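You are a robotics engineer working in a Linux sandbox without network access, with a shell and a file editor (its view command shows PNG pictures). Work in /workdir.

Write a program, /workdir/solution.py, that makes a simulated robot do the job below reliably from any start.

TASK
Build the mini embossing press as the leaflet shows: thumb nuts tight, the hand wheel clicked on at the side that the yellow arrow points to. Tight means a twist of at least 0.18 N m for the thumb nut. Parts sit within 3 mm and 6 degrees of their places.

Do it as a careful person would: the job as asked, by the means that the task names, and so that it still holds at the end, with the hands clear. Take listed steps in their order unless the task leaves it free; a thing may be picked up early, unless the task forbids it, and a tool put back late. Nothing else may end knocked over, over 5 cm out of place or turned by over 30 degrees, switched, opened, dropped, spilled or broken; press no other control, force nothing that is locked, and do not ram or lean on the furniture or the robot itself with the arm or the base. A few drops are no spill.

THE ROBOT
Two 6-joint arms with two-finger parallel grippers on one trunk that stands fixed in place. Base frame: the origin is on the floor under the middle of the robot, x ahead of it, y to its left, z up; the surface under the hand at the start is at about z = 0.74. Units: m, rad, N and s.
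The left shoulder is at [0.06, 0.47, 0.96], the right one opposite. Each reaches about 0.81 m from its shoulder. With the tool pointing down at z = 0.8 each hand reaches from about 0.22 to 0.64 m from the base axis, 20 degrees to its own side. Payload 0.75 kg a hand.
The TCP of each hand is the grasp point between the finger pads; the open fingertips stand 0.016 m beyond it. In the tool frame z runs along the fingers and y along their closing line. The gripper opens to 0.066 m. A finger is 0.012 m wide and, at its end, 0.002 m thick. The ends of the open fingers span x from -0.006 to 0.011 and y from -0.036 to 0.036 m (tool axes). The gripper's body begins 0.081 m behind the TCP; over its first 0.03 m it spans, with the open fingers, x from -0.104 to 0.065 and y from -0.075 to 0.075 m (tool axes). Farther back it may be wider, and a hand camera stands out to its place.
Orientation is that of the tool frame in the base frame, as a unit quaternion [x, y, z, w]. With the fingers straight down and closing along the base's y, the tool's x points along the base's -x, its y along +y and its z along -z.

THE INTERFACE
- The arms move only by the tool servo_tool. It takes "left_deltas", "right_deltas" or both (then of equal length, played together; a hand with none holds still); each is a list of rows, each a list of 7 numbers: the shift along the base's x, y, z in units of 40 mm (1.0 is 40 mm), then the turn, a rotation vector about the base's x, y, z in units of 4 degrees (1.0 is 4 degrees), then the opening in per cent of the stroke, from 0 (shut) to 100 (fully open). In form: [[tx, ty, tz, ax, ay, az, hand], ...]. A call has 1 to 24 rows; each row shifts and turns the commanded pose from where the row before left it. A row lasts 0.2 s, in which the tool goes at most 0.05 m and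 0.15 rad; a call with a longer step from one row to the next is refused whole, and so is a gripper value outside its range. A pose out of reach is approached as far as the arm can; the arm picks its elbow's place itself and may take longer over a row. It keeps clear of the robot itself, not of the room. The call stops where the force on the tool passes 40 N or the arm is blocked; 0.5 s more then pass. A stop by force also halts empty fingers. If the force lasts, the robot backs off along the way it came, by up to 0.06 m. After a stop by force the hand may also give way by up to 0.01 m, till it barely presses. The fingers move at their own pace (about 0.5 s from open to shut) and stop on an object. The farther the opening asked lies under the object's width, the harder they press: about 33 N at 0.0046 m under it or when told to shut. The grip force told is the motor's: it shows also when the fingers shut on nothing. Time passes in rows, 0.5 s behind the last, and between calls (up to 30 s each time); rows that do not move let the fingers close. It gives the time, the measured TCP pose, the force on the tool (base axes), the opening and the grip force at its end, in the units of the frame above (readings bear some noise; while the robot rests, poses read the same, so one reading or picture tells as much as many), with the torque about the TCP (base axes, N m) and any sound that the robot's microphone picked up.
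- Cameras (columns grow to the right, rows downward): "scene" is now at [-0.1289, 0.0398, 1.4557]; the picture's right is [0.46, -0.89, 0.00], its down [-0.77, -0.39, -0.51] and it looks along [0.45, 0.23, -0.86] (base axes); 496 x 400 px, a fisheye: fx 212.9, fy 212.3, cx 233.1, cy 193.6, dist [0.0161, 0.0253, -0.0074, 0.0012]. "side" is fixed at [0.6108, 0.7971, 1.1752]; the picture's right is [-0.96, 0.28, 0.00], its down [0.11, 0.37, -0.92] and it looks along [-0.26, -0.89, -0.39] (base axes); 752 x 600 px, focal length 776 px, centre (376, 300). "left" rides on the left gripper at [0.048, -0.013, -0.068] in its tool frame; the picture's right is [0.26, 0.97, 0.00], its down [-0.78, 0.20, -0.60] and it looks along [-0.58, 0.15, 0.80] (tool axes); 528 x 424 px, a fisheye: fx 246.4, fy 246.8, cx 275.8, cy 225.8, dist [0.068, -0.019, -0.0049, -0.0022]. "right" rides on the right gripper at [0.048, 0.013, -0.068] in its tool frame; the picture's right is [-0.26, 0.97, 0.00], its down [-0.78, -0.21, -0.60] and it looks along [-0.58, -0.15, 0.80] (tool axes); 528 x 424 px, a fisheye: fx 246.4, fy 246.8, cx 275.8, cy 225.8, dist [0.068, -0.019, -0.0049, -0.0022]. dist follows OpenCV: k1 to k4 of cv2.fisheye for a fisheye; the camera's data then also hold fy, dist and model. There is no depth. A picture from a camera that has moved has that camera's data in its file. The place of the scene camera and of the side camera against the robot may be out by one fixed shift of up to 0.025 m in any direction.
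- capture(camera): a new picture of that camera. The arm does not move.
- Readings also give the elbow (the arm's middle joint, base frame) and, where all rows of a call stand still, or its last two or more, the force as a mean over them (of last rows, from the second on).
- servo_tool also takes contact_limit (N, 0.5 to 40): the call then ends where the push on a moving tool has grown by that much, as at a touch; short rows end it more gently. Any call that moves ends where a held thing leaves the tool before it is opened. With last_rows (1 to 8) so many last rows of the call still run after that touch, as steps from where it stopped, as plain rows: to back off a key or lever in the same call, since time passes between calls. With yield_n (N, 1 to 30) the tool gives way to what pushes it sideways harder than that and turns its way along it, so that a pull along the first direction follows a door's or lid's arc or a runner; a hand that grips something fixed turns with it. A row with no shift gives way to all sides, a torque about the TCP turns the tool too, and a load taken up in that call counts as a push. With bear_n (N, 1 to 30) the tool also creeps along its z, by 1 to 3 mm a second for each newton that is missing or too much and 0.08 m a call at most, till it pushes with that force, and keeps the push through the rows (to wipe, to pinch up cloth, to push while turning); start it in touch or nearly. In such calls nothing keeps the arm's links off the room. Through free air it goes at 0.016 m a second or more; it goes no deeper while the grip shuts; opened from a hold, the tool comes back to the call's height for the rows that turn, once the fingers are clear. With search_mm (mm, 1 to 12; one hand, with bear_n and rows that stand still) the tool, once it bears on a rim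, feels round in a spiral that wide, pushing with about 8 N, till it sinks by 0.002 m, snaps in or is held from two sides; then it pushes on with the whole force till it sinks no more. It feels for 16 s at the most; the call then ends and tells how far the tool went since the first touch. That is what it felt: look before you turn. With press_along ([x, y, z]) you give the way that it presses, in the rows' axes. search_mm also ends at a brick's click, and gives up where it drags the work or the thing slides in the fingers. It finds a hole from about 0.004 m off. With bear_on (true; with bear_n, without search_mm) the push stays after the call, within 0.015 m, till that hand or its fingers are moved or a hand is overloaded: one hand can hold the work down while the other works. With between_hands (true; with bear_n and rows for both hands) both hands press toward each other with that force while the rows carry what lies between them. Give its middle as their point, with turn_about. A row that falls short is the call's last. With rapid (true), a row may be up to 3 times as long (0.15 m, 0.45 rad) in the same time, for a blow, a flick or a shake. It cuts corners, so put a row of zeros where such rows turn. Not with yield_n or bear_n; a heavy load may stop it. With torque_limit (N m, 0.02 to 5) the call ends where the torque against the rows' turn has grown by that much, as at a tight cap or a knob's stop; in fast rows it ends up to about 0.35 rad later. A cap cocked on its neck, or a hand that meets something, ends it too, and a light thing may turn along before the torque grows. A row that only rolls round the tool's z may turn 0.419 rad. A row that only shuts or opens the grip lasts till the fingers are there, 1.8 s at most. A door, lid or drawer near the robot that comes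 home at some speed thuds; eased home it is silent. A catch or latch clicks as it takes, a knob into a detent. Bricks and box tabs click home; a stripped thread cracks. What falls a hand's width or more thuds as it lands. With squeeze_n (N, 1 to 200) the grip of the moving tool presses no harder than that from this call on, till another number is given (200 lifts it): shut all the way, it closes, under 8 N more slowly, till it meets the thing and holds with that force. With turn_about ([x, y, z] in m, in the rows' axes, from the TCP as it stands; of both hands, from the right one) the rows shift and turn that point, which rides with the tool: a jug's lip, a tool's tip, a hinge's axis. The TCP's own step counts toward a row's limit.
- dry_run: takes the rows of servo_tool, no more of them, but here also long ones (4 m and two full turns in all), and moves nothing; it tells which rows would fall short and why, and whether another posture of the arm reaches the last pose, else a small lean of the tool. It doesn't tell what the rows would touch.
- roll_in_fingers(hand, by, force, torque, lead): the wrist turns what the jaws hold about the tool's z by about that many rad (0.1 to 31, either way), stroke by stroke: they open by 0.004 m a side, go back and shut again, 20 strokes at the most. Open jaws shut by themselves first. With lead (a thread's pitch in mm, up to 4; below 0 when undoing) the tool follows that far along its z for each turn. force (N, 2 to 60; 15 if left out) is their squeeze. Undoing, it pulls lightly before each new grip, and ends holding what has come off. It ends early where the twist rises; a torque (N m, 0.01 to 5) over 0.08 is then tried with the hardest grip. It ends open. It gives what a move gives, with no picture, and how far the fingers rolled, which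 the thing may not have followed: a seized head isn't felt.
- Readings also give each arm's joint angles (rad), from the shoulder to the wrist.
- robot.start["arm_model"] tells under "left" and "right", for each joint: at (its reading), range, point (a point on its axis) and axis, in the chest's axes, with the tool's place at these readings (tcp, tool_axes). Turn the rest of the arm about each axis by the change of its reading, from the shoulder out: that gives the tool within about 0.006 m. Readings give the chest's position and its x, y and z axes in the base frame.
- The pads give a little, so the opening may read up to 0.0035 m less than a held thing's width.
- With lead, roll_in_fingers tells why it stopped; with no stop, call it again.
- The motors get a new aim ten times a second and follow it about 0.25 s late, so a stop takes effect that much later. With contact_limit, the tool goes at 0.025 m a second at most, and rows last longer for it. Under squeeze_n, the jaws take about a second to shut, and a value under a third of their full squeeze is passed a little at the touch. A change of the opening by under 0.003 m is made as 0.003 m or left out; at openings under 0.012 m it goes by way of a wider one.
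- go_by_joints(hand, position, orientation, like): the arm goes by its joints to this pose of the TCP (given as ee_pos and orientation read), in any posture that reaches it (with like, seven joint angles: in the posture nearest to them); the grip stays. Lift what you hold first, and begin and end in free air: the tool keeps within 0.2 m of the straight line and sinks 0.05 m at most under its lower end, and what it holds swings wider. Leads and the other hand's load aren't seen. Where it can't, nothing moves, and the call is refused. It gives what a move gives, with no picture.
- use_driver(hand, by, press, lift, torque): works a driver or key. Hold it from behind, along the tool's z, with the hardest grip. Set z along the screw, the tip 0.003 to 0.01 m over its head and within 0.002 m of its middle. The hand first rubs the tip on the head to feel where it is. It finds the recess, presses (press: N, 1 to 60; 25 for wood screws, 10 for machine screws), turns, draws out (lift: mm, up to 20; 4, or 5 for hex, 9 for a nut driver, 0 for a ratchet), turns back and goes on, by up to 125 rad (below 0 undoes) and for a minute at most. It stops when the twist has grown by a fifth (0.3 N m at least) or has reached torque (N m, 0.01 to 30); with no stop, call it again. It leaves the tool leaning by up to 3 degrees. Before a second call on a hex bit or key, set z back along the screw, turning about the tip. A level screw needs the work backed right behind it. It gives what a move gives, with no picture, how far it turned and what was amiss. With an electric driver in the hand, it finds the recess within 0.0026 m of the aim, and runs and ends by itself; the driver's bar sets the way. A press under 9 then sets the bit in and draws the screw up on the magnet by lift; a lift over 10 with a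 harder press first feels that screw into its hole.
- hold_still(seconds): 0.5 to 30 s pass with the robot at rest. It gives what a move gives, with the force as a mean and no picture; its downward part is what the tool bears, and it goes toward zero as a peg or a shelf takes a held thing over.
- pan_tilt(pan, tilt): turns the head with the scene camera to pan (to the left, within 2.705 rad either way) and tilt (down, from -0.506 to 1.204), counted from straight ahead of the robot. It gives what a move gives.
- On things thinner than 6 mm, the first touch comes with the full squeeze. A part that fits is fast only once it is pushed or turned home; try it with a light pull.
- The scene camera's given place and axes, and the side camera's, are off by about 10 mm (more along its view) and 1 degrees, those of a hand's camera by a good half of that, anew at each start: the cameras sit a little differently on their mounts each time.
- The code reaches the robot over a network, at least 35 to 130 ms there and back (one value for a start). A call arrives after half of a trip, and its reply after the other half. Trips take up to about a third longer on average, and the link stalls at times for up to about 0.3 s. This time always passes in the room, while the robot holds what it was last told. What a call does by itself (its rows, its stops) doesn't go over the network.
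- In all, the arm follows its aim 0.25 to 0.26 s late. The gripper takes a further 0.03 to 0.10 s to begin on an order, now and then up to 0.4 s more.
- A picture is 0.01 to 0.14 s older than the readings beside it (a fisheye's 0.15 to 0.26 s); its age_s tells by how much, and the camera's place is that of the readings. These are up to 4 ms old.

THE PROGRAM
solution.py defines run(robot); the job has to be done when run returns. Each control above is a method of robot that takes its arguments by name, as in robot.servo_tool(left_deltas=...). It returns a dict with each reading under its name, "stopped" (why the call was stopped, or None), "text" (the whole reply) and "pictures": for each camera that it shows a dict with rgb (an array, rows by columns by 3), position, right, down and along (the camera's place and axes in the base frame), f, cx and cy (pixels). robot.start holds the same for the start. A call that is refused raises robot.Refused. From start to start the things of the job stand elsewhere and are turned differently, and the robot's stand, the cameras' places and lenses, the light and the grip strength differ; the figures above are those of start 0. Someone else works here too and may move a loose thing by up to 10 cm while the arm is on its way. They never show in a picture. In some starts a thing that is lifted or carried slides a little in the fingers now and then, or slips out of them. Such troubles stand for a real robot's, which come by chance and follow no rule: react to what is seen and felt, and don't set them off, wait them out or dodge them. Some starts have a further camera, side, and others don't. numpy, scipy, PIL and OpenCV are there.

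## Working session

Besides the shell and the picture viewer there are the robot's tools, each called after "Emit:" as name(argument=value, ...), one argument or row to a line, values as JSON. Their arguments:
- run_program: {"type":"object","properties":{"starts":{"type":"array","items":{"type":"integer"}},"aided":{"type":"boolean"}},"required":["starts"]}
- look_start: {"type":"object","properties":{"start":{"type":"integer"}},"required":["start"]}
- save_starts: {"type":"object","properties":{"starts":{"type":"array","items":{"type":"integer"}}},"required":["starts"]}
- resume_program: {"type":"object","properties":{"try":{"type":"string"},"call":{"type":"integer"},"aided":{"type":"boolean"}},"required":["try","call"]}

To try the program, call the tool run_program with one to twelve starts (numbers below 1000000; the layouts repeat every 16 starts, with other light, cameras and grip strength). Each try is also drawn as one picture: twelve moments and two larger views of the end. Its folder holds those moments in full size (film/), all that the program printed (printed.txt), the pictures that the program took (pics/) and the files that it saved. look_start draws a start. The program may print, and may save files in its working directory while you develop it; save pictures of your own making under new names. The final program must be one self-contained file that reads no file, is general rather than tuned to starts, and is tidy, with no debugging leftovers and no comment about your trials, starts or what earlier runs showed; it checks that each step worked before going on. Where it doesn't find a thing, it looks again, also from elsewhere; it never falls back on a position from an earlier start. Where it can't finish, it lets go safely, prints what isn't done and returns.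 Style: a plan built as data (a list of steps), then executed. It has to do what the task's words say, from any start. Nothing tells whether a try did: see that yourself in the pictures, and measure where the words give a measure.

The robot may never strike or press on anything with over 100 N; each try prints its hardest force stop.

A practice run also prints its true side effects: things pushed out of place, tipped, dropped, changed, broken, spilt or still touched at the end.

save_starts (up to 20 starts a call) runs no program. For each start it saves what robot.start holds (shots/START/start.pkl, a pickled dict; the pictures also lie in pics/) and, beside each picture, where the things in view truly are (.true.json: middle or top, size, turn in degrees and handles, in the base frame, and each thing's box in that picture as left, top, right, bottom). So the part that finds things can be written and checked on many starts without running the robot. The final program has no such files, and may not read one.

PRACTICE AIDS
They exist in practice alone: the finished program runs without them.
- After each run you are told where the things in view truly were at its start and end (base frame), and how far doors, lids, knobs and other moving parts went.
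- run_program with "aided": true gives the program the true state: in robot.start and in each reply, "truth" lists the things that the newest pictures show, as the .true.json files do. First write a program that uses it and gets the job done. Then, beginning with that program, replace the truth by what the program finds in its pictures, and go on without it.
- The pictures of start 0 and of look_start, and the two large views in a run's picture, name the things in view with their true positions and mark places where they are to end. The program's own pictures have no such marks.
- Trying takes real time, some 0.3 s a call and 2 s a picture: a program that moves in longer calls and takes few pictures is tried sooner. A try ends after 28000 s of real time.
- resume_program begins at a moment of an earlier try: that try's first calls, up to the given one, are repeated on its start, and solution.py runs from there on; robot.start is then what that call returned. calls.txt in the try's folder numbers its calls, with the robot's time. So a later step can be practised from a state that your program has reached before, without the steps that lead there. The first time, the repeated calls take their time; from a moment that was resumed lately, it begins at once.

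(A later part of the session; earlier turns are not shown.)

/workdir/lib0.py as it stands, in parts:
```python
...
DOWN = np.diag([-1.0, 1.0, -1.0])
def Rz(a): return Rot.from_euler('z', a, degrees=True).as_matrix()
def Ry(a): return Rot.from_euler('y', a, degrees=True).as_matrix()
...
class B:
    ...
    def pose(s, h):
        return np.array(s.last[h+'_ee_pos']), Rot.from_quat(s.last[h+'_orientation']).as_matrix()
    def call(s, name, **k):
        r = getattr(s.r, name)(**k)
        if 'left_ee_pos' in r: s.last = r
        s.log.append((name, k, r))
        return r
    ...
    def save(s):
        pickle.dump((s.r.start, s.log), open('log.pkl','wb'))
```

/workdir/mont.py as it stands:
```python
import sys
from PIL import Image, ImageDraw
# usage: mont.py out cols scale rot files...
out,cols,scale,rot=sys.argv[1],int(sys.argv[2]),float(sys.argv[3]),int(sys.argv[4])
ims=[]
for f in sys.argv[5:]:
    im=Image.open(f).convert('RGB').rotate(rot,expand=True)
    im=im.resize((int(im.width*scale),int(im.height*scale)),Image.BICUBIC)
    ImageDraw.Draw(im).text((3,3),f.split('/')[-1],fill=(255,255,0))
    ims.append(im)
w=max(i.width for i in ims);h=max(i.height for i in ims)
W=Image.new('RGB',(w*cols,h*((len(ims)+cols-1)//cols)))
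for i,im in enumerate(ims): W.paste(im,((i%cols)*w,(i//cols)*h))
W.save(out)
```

View /workdir/v/a.png

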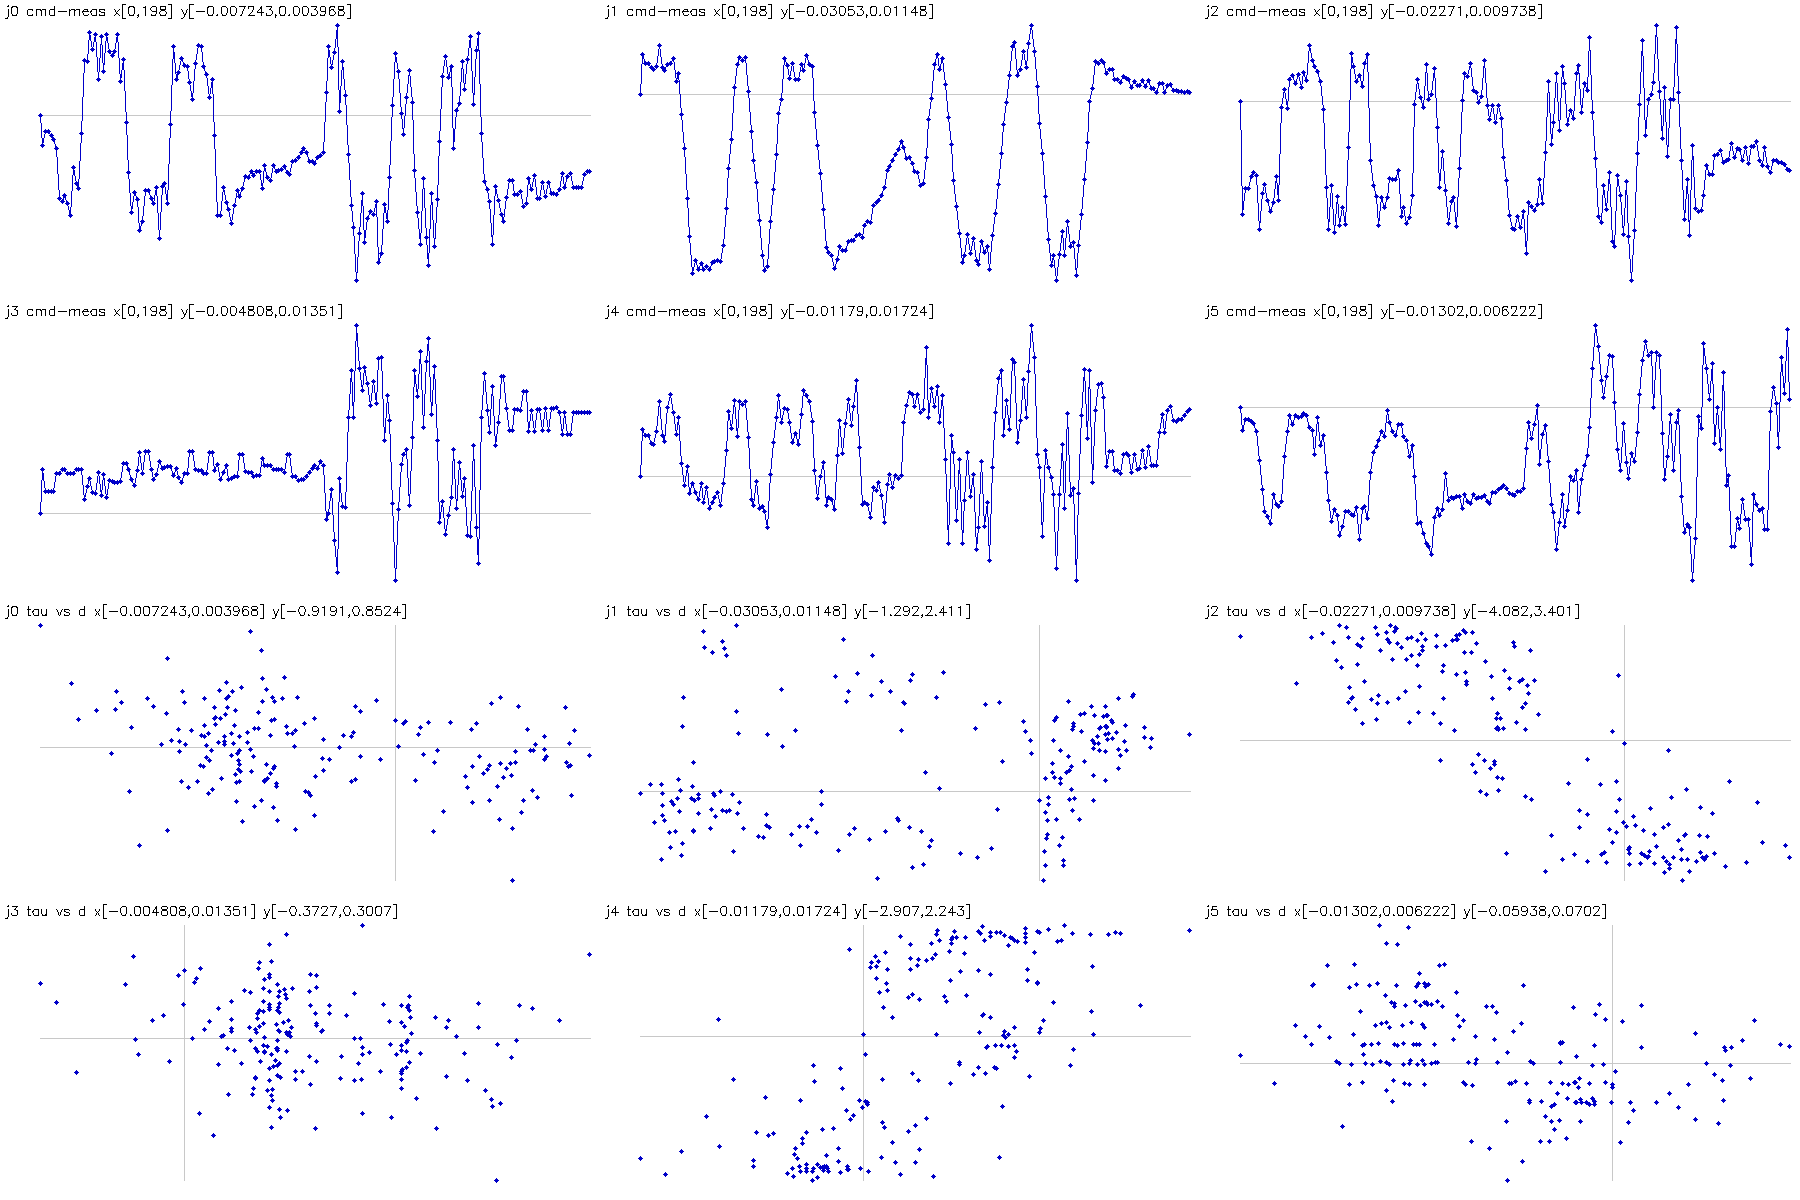

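```bash
cd /workdir; cat >> lib0.py <<'EOF'
class C(B):
    def __init__(s,robot):
        B.__init__(s,robot); s.cmd={h:s.pose(h) for h in ('left','right')}
    def go(s,h,p,R=None,**k):
        p0,R0=s.cmd[h]; R=R0 if R is None else R; p=np.asarray(p,float)
        rows=s.rows(h,p-p0,Rot.from_matrix(R@R0.T).as_rotvec(),k.pop('step',0.03))
        for i in range(0,len(rows),24):
            r=s.call('servo_tool',**{h+'_deltas':[[float(x) for x in q] for q in rows[i:i+24]]},**k)
        s.cmd[h]=(p,R)
        p1,R1=s.pose(h)
        if r['stopped'] or 'out of reach' in r['text']:
            print('STOP',r['stopped'],[l for l in r['text'].split('\n') if 'reach' in l]); s.cmd[h]=(p1,R1)
        return r
    def snap(s,h):
        s.call('hold_still',seconds=0.5)
        return s.call('capture',camera=h)
SH={'left':np.array([0.06,0.47]),'right':np.array([0.06,-0.47])}
def az(h,p): d=np.asarray(p)[:2]-SH[h]; return np.degrees(np.arctan2(d[1],d[0]))
EOF
cat lib0.py > solution.py; cat >> solution.py <<'EOF'
def run(robot):
    b = C(robot)
    T=robot.start['truth']
    b.go('right',[0.3,-0.4,1.0],DOWN)
    def tour(h,things):
        for t in things:
            c=np.array(t['centre']); top=t['foot_top_z'][1]; a=az(h,c)
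            print(t['name'],len(b.log))
            b.go(h,[*b.cmd[h][0][:2],0.95])
            b.go(h,[c[0],c[1],0.95],Rz(a)@Ry(-15)@DOWN)
            for (roll,tilt,back) in ((0,-15,0.0),(70,-15,0),(-70,-15,0),(0,-40,0.01)):
                R=Rz(a)@Ry(tilt)@Rz(roll)@DOWN
                z=max(top+0.035,0.80)
                b.go(h,[c[0],c[1],z+0.02],R)
                b.go(h,np.array([c[0],c[1],z])+R[:,0]*back-0.02*R[:,0],R)
                b.snap(h)
    tour('left',[t for t in T if t['centre'][1]>0.02 and 'board' not in t['name'] and 'leaf' not in t['name']])
    b.go('left',[*b.cmd['left'][0][:2],0.98]); b.go('left',[0.3,0.4,1.0],DOWN)
    tour('right',[t for t in T if t['centre'][1]<0.04 and 'board' not in t['name'] and 'leaf' not in t['name']])
    b.save()
EOF
```

```text
(no output)
```

Emit:
run_program(
  starts=[10],
  aided=true,
)

```text
start 10: the program ran to its end; ended at 319 s after 291 calls; force stops 0; side effects: none; picture: runs/006_start10/film.png
truly, at the start (base frame, m): side frame middle [0.485, 0.155, 0.788], turned -90.0 degrees; bearing block middle [0.373, 0.271, 0.761], turned 150.0 degrees; feed bed middle [0.567, 0.332, 0.765], turned 130.0 degrees; side frame middle [0.485, 0.213, 0.788], turned -90.0 degrees; bearing block middle [0.556, 0.18, 0.761], turned -151.0 degrees; feed bed middle [0.468, -0.307, 0.765], turned -116.0 degrees; rubber roller middle [0.299, 0.225, 0.765], turned 4.0 degrees; steel roller middle [0.299, -0.166, 0.765], turned 4.0 degrees; top bridge middle [0.529, -0.109, 0.772], turned -160.0 degrees; thumb nut middle [0.272, 0.012, 0.756], turned 41.0 degrees; thumb nut middle [0.264, -0.054, 0.756], turned 9.0 degrees; thumb nut middle [0.373, -0.071, 0.756], turned -147.0 degrees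; thumb nut middle [0.347, -0.155, 0.756], turned -113.0 degrees; hand wheel middle [0.375, -0.239, 0.775], turned 14.0 degrees; press base middle [0.435, 0.03, 0.805], turned -90.0 degrees; grey project board middle [0.4, 0.03, 0.753], turned -90.0 degrees
truly, at the end (base frame, m): side frame middle [0.484, 0.155, 0.788], turned -89.0 degrees; bearing block middle [0.373, 0.271, 0.761], turned 150.0 degrees; feed bed middle [0.567, 0.332, 0.765], turned 130.0 degrees; side frame middle [0.485, 0.213, 0.788], turned -90.0 degrees; bearing block middle [0.556, 0.18, 0.761], turned -151.0 degrees; feed bed middle [0.468, -0.307, 0.765], turned -116.0 degrees; rubber roller middle [0.299, 0.225, 0.765], turned 4.0 degrees; steel roller middle [0.299, -0.166, 0.765], turned 4.0 degrees; top bridge middle [0.529, -0.109, 0.772], turned -160.0 degrees; thumb nut middle [0.272, 0.012, 0.756], turned 41.0 degrees; thumb nut middle [0.264, -0.054, 0.756], turned 9.0 degrees; thumb nut middle [0.373, -0.071, 0.756], turned -147.0 degrees; thumb nut middle [0.347, -0.155, 0.756], turned -113.0 degrees; hand wheel middle [0.375, -0.239, 0.775], turned 14.0 degrees; press base middle [0.435, 0.03, 0.805], turned -90.0 degrees; grey project board middle [0.4, 0.03, 0.753], turned -90.0 degrees
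.122 rad)']
STOP None ['right hand out of reach, approached as far as the arm can: row 1 (row 1: joint 4, 6 at its end (1 is at the shoulder); short by 0.003 m and 0.122 rad)']
STOP None ['right hand out of reach, approached as far as the arm can: row 10 (row 10: joint 4 at its end (1 is at the shoulder); short by 0.002 m and 0.07 rad)']
STOP None ['right hand out of reach, approached as far as the arm can: row 2 (row 2: joint 4, 6 at its end (1 is at the shoulder); short by 0.001 m and 0.105 rad)']
hand wheel 255
STOP None ['right hand out of reach, approached as far as the arm can: row 1 (row 1: joint 4, 6 at its end (1 is at the shoulder); short by 0.01 m and 0.07 rad)']
STOP None ['right hand out of reach, approached as far as the arm can: row 1 (row 1: joint 4, 6 at its end (1 is at the shoulder); short by 0.002 m and 0.122 rad)']
STOP None ['right hand out of reach, approached as far as the arm can: row 7 (row 7: joint 4 at its end (1 is at the shoulder); short by 0.002 m and 0.122 rad)']
STOP None ['right hand out of reach, approached as far as the arm can: row 5 (row 5: joint 4, 6 at its end (1 is at the shoulder); short by 0.001 m and 0.052 rad)']
press base 273
STOP None ['right hand out of reach, approached as far as the arm can: row 1 (row 1: joint 4, 6 at its end (1 is at the shoulder); short by 0.012 m and 0.035 rad)']
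STOP None ['right hand out of reach, approached as far as the arm can: row 2 (row 2: joint 4, 6 at its end (1 is at the shoulder); short by 0.03 m and 0.052 rad)']
STOP None ['right hand out of reach, approached as far as the arm can: row 2 (row 2: joint 4, 6 at its end (1 is at the shoulder); short by 0.029 m and 0.052 rad)']
STOP None ['right hand out of reach, approached as far as the arm can: row 13 (row 13: joint 4 at its end (1 is at the shoulder); short by 0.017 m and 0.122 rad)']
STOP None ['right hand out of reach, approached as far as the arm can: row 2 (row 2: joint 4 at its end (1 is at the shoulder); short by 0.021 m and 0.087 rad)']
STOP None ['right hand out of reach, approached as far as the arm can: row 8 (row 8: joint 4 at its end (1 is at the shoulder); short by 0.002 m and 0.07 rad)']
STOP None ['right hand out of reach, approached as far as the arm can: row 3 (row 3: joint 4, 6 at its end (1 is at the shoulder); short by 0.001 m and 0.122 rad)']
STOP None ['right hand out of reach, approached as far as the arm can: row 4 (row 4: joint 4, 6 at its end (1 is at the shoulder); short by 0.004 m and 0.07 rad)']
```

```bash
cd /workdir; cat runs/006_start10/printed.txt | cut -c1-170 | head -40; ls runs/006_start10/pics/*.png | wc -l;  python3 mont.py v/a.png 4 0.9 180 $(ls runs/006_start10/pics/*_left.png | grep -v 000_ | head -16)
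```

```text
side frame 1
bearing block 19
feed bed 37
STOP None ['left hand out of reach, approached as far as the arm can: row 1 (row 1: joint 4, 6 at its end (1 is at the shoulder); short by 0.021 m and 0.052 rad)']
STOP None ['left hand out of reach, approached as far as the arm can: row 2 (row 2: joint 4, 6 at its end (1 is at the shoulder); short by 0.019 m and 0.035 rad)']
STOP None ['left hand out of reach, approached as far as the arm can: row 2 (row 2: joint 4, 6 at its end (1 is at the shoulder); short by 0.011 m and 0.035 rad)']
STOP None ['left hand out of reach, approached as far as the arm can: row 1 (row 1: joint 4 at its end (1 is at the shoulder); short by 0.01 m and 0.052 rad)']
STOP None ['left hand out of reach, approached as far as the arm can: row 10 (row 10: joint 4 at its end (1 is at the shoulder); short by 0.002 m and 0.07 rad)']
STOP None ['left hand out of reach, approached as far as the arm can: row 2 (row 2: joint 4, 6 at its end (1 is at the shoulder); short by 0.001 m and 0.122 rad)']
side frame 55
STOP None ['left hand out of reach, approached as far as the arm can: row 4 (row 4: joint 4, 6 at its end (1 is at the shoulder); short by 0.01 m and 0.017 rad)']
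STOP None ['left hand out of reach, approached as far as the arm can: row 3 (row 3: joint 4, 6 at its end (1 is at the shoulder); short by 0.028 m and 0.105 rad)']
STOP None ['left hand out of reach, approached as far as the arm can: row 4 (row 4: joint 4, 6 at its end (1 is at the shoulder); short by 0.015 m and 0.087 rad)']
STOP None ['left hand out of reach, approached as far as the arm can: row 2 (row 2: joint 4, 6 at its end (1 is at the shoulder); short by 0.01 m and 0.052 rad)']
STOP None ['left hand out of reach, approached as far as the arm can: row 1 (row 1: joint 4 at its end (1 is at the shoulder); short by 0.01 m and 0.052 rad)']
STOP None ['left hand out of reach, approached as far as the arm can: row 10 (row 10: joint 4 at its end (1 is at the shoulder); short by 0.002 m and 0.07 rad)']
STOP None ['left hand out of reach, approached as far as the arm can: row 2 (row 2: joint 4, 6 at its end (1 is at the shoulder); short by 0.001 m and 0.122 rad)']
bearing block 73
STOP None ['left hand out of reach, approached as far as the arm can: row 1 (row 1: joint 4, 6 at its end (1 is at the shoulder); short by 0.01 m and 0.07 rad)']
STOP None ['left hand out of reach, approached as far as the arm can: row 5 (row 5: joint 4, 6 at its end (1 is at the shoulder); short by 0.028 m and 0.105 rad)']
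STOP None ['left hand out of reach, approached as far as the arm can: row 2 (row 2: joint 4, 6 at its end (1 is at the shoulder); short by 0.018 m and 0.07 rad)']
STOP None ['left hand out of reach, approached as far as the arm can: row 1 (row 1: joint 4 at its end (1 is at the shoulder); short by 0.019 m and 0.052 rad)']
STOP None ['left hand out of reach, approached as far as the arm can: row 10 (row 10: joint 4 at its end (1 is at the shoulder); short by 0.002 m and 0.07 rad)']
STOP None ['left hand out of reach, approached as far as the arm can: row 2 (row 2: joint 4, 6 at its end (1 is at the shoulder); short by 0.001 m and 0.122 rad)']
rubber roller 91
STOP None ['left hand out of reach, approached as far as the arm can: row 4 (row 4: joint 4, 6 at its end (1 is at the shoulder); short by 0.027 m and 0.017 rad)']
STOP None ['left hand out of reach, approached as far as the arm can: row 2 (row 2: joint 4, 6 at its end (1 is at the shoulder); short by 0.018 m and 0.035 rad)']
STOP None ['left hand out of reach, approached as far as the arm can: row 3 (row 3: joint 4, 6 at its end (1 is at the shoulder); short by 0.026 m and 0.052 rad)']
STOP None ['left hand out of reach, approached as far as the arm can: row 3 (row 3: joint 4, 6 at its end (1 is at the shoulder); short by 0.009 m and 0.035 rad)']
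STOP None ['left hand out of reach, approached as far as the arm can: row 10 (row 10: joint 4 at its end (1 is at the shoulder); short by 0.002 m and 0.07 rad)']
STOP None ['left hand out of reach, approached as far as the arm can: row 2 (row 2: joint 4, 6 at its end (1 is at the shoulder); short by 0.001 m and 0.105 rad)']
press base 109
STOP None ['left hand out of reach, approached as far as the arm can: row 6 (row 6: joint 4, 6 at its end (1 is at the shoulder); short by 0.019 m and 0.052 rad)']
STOP None ['left hand out of reach, approached as far as the arm can: row 2 (row 2: joint 4, 6 at its end (1 is at the shoulder); short by 0.019 m and 0.052 rad)']
STOP None ['left hand out of reach, approached as far as the arm can: row 2 (row 2: joint 4, 6 at its end (1 is at the shoulder); short by 0.012 m and 0.052 rad)']
STOP None ['left hand out of reach, approached as far as the arm can: row 11 (row 11: joint 4 at its end (1 is at the shoulder); short by 0.002 m and 0.07 rad)']
STOP None ['left hand out of reach, approached as far as the arm can: row 1 (row 1: joint 4 at its end (1 is at the shoulder); short by 0.019 m and 0.07 rad)']
STOP None ['left hand out of reach, approached as far as the arm can: row 10 (row 10: joint 4 at its end (1 is at the shoulder); short by 0.002 m and 0.07 rad)']
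STOP None ['left hand out of reach, approached as far as the arm can: row 2 (row 2: joint 4, 6 at its end (1 is at the shoulder); short by 0.001 m and 0.105 rad)']
STOP None ['left hand out of reach, approached as far as the arm can: row 1 (row 1: joint 4, 6 at its end (1 is at the shoulder); short by 0.009 m and 0.017 rad)']
68
```

View /workdir/v/a.png

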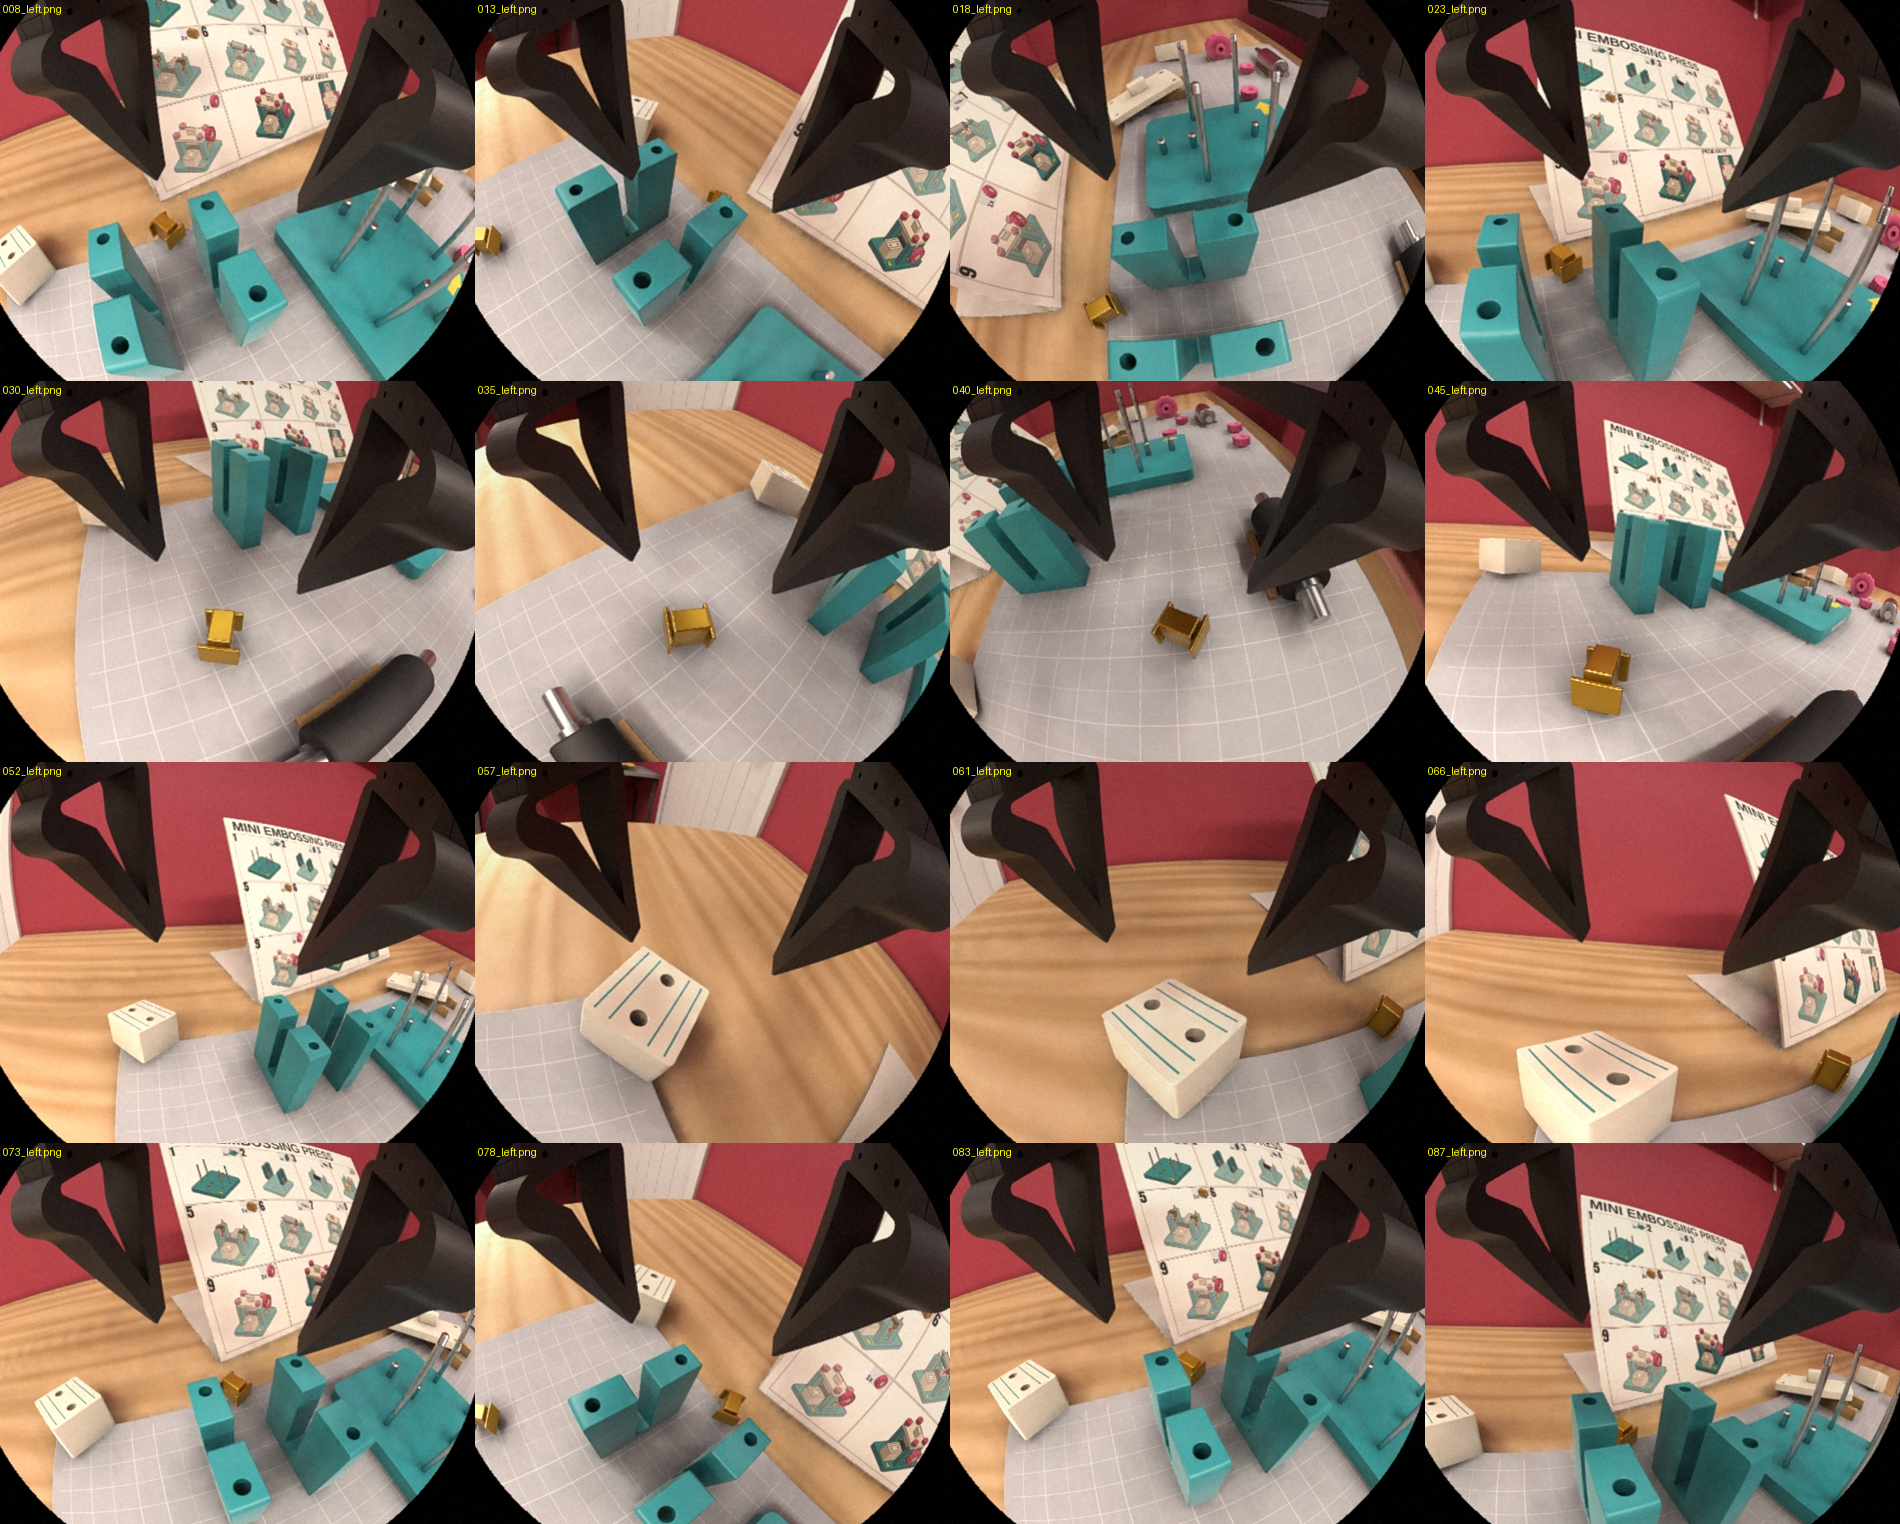

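```bash
cd /workdir; python3 -c "
import pickle,numpy as np
st,log=pickle.load(open('runs/006_start10/log.pkl','rb'))
for i,(n,a,r) in enumerate(log[30:75]):
    if n=='servo_tool': print(i+30,r['left_ee_pos'],r['left_joint angles'],[l[50:] for l in r['text'].split('\n') if 'reach' in l])
"; python3 mont.py v/a.png 4 0.9 180 $(ls runs/006_start10/pics/*_right.png | grep -v 000_ | head -16); python3 mont.py v/b.png 4 0.9 180 $(ls runs/006_start10/pics/*_right.png | grep -v 000_ | tail -n +17)
```

```text
30 [0.3639, 0.2538, 0.8132] [0.614, 0.246, 0.0, 2.196, 0.017, 0.454, -1.192] []
33 [0.3718, 0.2721, 0.8271] [0.553, 0.15, 0.0, 2.506, 3.035, 0.197, -3.046] []
34 [0.3763, 0.2696, 0.818] [0.555, 0.197, 0.0, 2.496, 3.067, 0.243, -3.07] []
37 [0.377, 0.2681, 0.9438] [0.578, -0.195, 0.0, 2.36, 3.072, -0.291, -3.074] []
38 [0.3839, 0.2685, 0.9506] [0.569, -0.188, 0.0, 2.321, 3.063, -0.33, -3.06] ['rm can: row 1 (row 1: joint 4, 6 at its end (1 is at the shoulder); short by 0.021 m and 0.052 rad)']
39 [0.4139, 0.2779, 0.9334] [0.511, -0.072, 0.0, 2.234, 3.065, -0.363, -3.065] ['rm can: row 2 (row 2: joint 4, 6 at its end (1 is at the shoulder); short by 0.019 m and 0.035 rad)']
40 [0.4528, 0.2869, 0.9086] [0.452, 0.091, 0.0, 2.093, 3.058, -0.426, -3.054] ['rm can: row 2 (row 2: joint 4, 6 at its end (1 is at the shoulder); short by 0.011 m and 0.035 rad)']
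43 [0.5657, 0.329, 0.8436] [0.295, 0.569, 0.0, 1.504, 3.061, -0.815, -1.84] []
44 [0.5722, 0.3424, 0.8309] [0.265, 0.6, 0.0, 1.492, 3.063, -0.803, -1.861] ['rm can: row 1 (row 1: joint 4 at its end (1 is at the shoulder); short by 0.01 m and 0.052 rad)']
47 [0.5712, 0.3359, 0.8283] [0.278, 0.604, 0.0, 1.499, 3.063, -0.784, -2.953] ['rm can: row 10 (row 10: joint 4 at its end (1 is at the shoulder); short by 0.002 m and 0.07 rad)']
48 [0.5701, 0.3341, 0.828] [0.281, 0.602, 0.0, 1.499, 3.063, -0.787, -3.056] ['rm can: row 2 (row 2: joint 4, 6 at its end (1 is at the shoulder); short by 0.001 m and 0.122 rad)']
51 [0.5669, 0.3286, 0.8435] [0.274, 0.445, 0.0, 1.892, 3.081, -0.113, -3.077] []
52 [0.5726, 0.3273, 0.8409] [0.274, 0.463, 0.0, 1.881, 3.065, -0.089, -3.065] []
55 [0.5758, 0.3284, 0.9347] [0.278, 0.291, 0.0, 1.77, 3.07, -0.393, -3.07] ['rm can: row 4 (row 4: joint 4, 6 at its end (1 is at the shoulder); short by 0.01 m and 0.017 rad)']
56 [0.5375, 0.2772, 0.942] [0.403, 0.278, 0.0, 1.696, 3.058, -0.648, -3.058] ['rm can: row 3 (row 3: joint 4, 6 at its end (1 is at the shoulder); short by 0.028 m and 0.105 rad)']
57 [0.4934, 0.2225, 0.905] [0.543, 0.36, 0.0, 1.648, 3.06, -0.803, -3.058] ['rm can: row 4 (row 4: joint 4, 6 at its end (1 is at the shoulder); short by 0.015 m and 0.087 rad)']
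58 [0.497, 0.2071, 0.8766] [0.565, 0.459, 0.0, 1.576, 3.06, -0.827, -3.056] ['rm can: row 2 (row 2: joint 4, 6 at its end (1 is at the shoulder); short by 0.01 m and 0.052 rad)']
61 [0.4859, 0.2112, 0.8719] [0.571, 0.456, 0.0, 1.592, 3.061, -0.862, -1.841] []
62 [0.4948, 0.2184, 0.8722] [0.548, 0.456, 0.0, 1.592, 3.065, -0.84, -1.864] ['rm can: row 1 (row 1: joint 4 at its end (1 is at the shoulder); short by 0.01 m and 0.052 rad)']
65 [0.489, 0.2151, 0.8651] [0.56, 0.457, 0.0, 1.616, 3.058, -0.813, -2.944] ['rm can: row 10 (row 10: joint 4 at its end (1 is at the shoulder); short by 0.002 m and 0.07 rad)']
66 [0.4883, 0.2138, 0.8654] [0.564, 0.457, 0.0, 1.618, 3.058, -0.813, -3.06] ['rm can: row 2 (row 2: joint 4, 6 at its end (1 is at the shoulder); short by 0.001 m and 0.122 rad)']
69 [0.4835, 0.2092, 0.8816] [0.557, 0.288, 0.0, 1.995, 3.07, -0.166, -3.07] []
70 [0.4878, 0.2072, 0.8772] [0.555, 0.307, 0.0, 1.99, 3.072, -0.134, -3.07] []
73 [0.4896, 0.2073, 0.9459] [0.56, 0.182, 0.0, 1.895, 3.058, -0.365, -3.053] []
74 [0.4978, 0.2033, 0.9578] [0.56, 0.199, 0.0, 1.812, 3.065, -0.464, -3.067] ['rm can: row 1 (row 1: joint 4, 6 at its end (1 is at the shoulder); short by 0.01 m and 0.07 rad)']
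```

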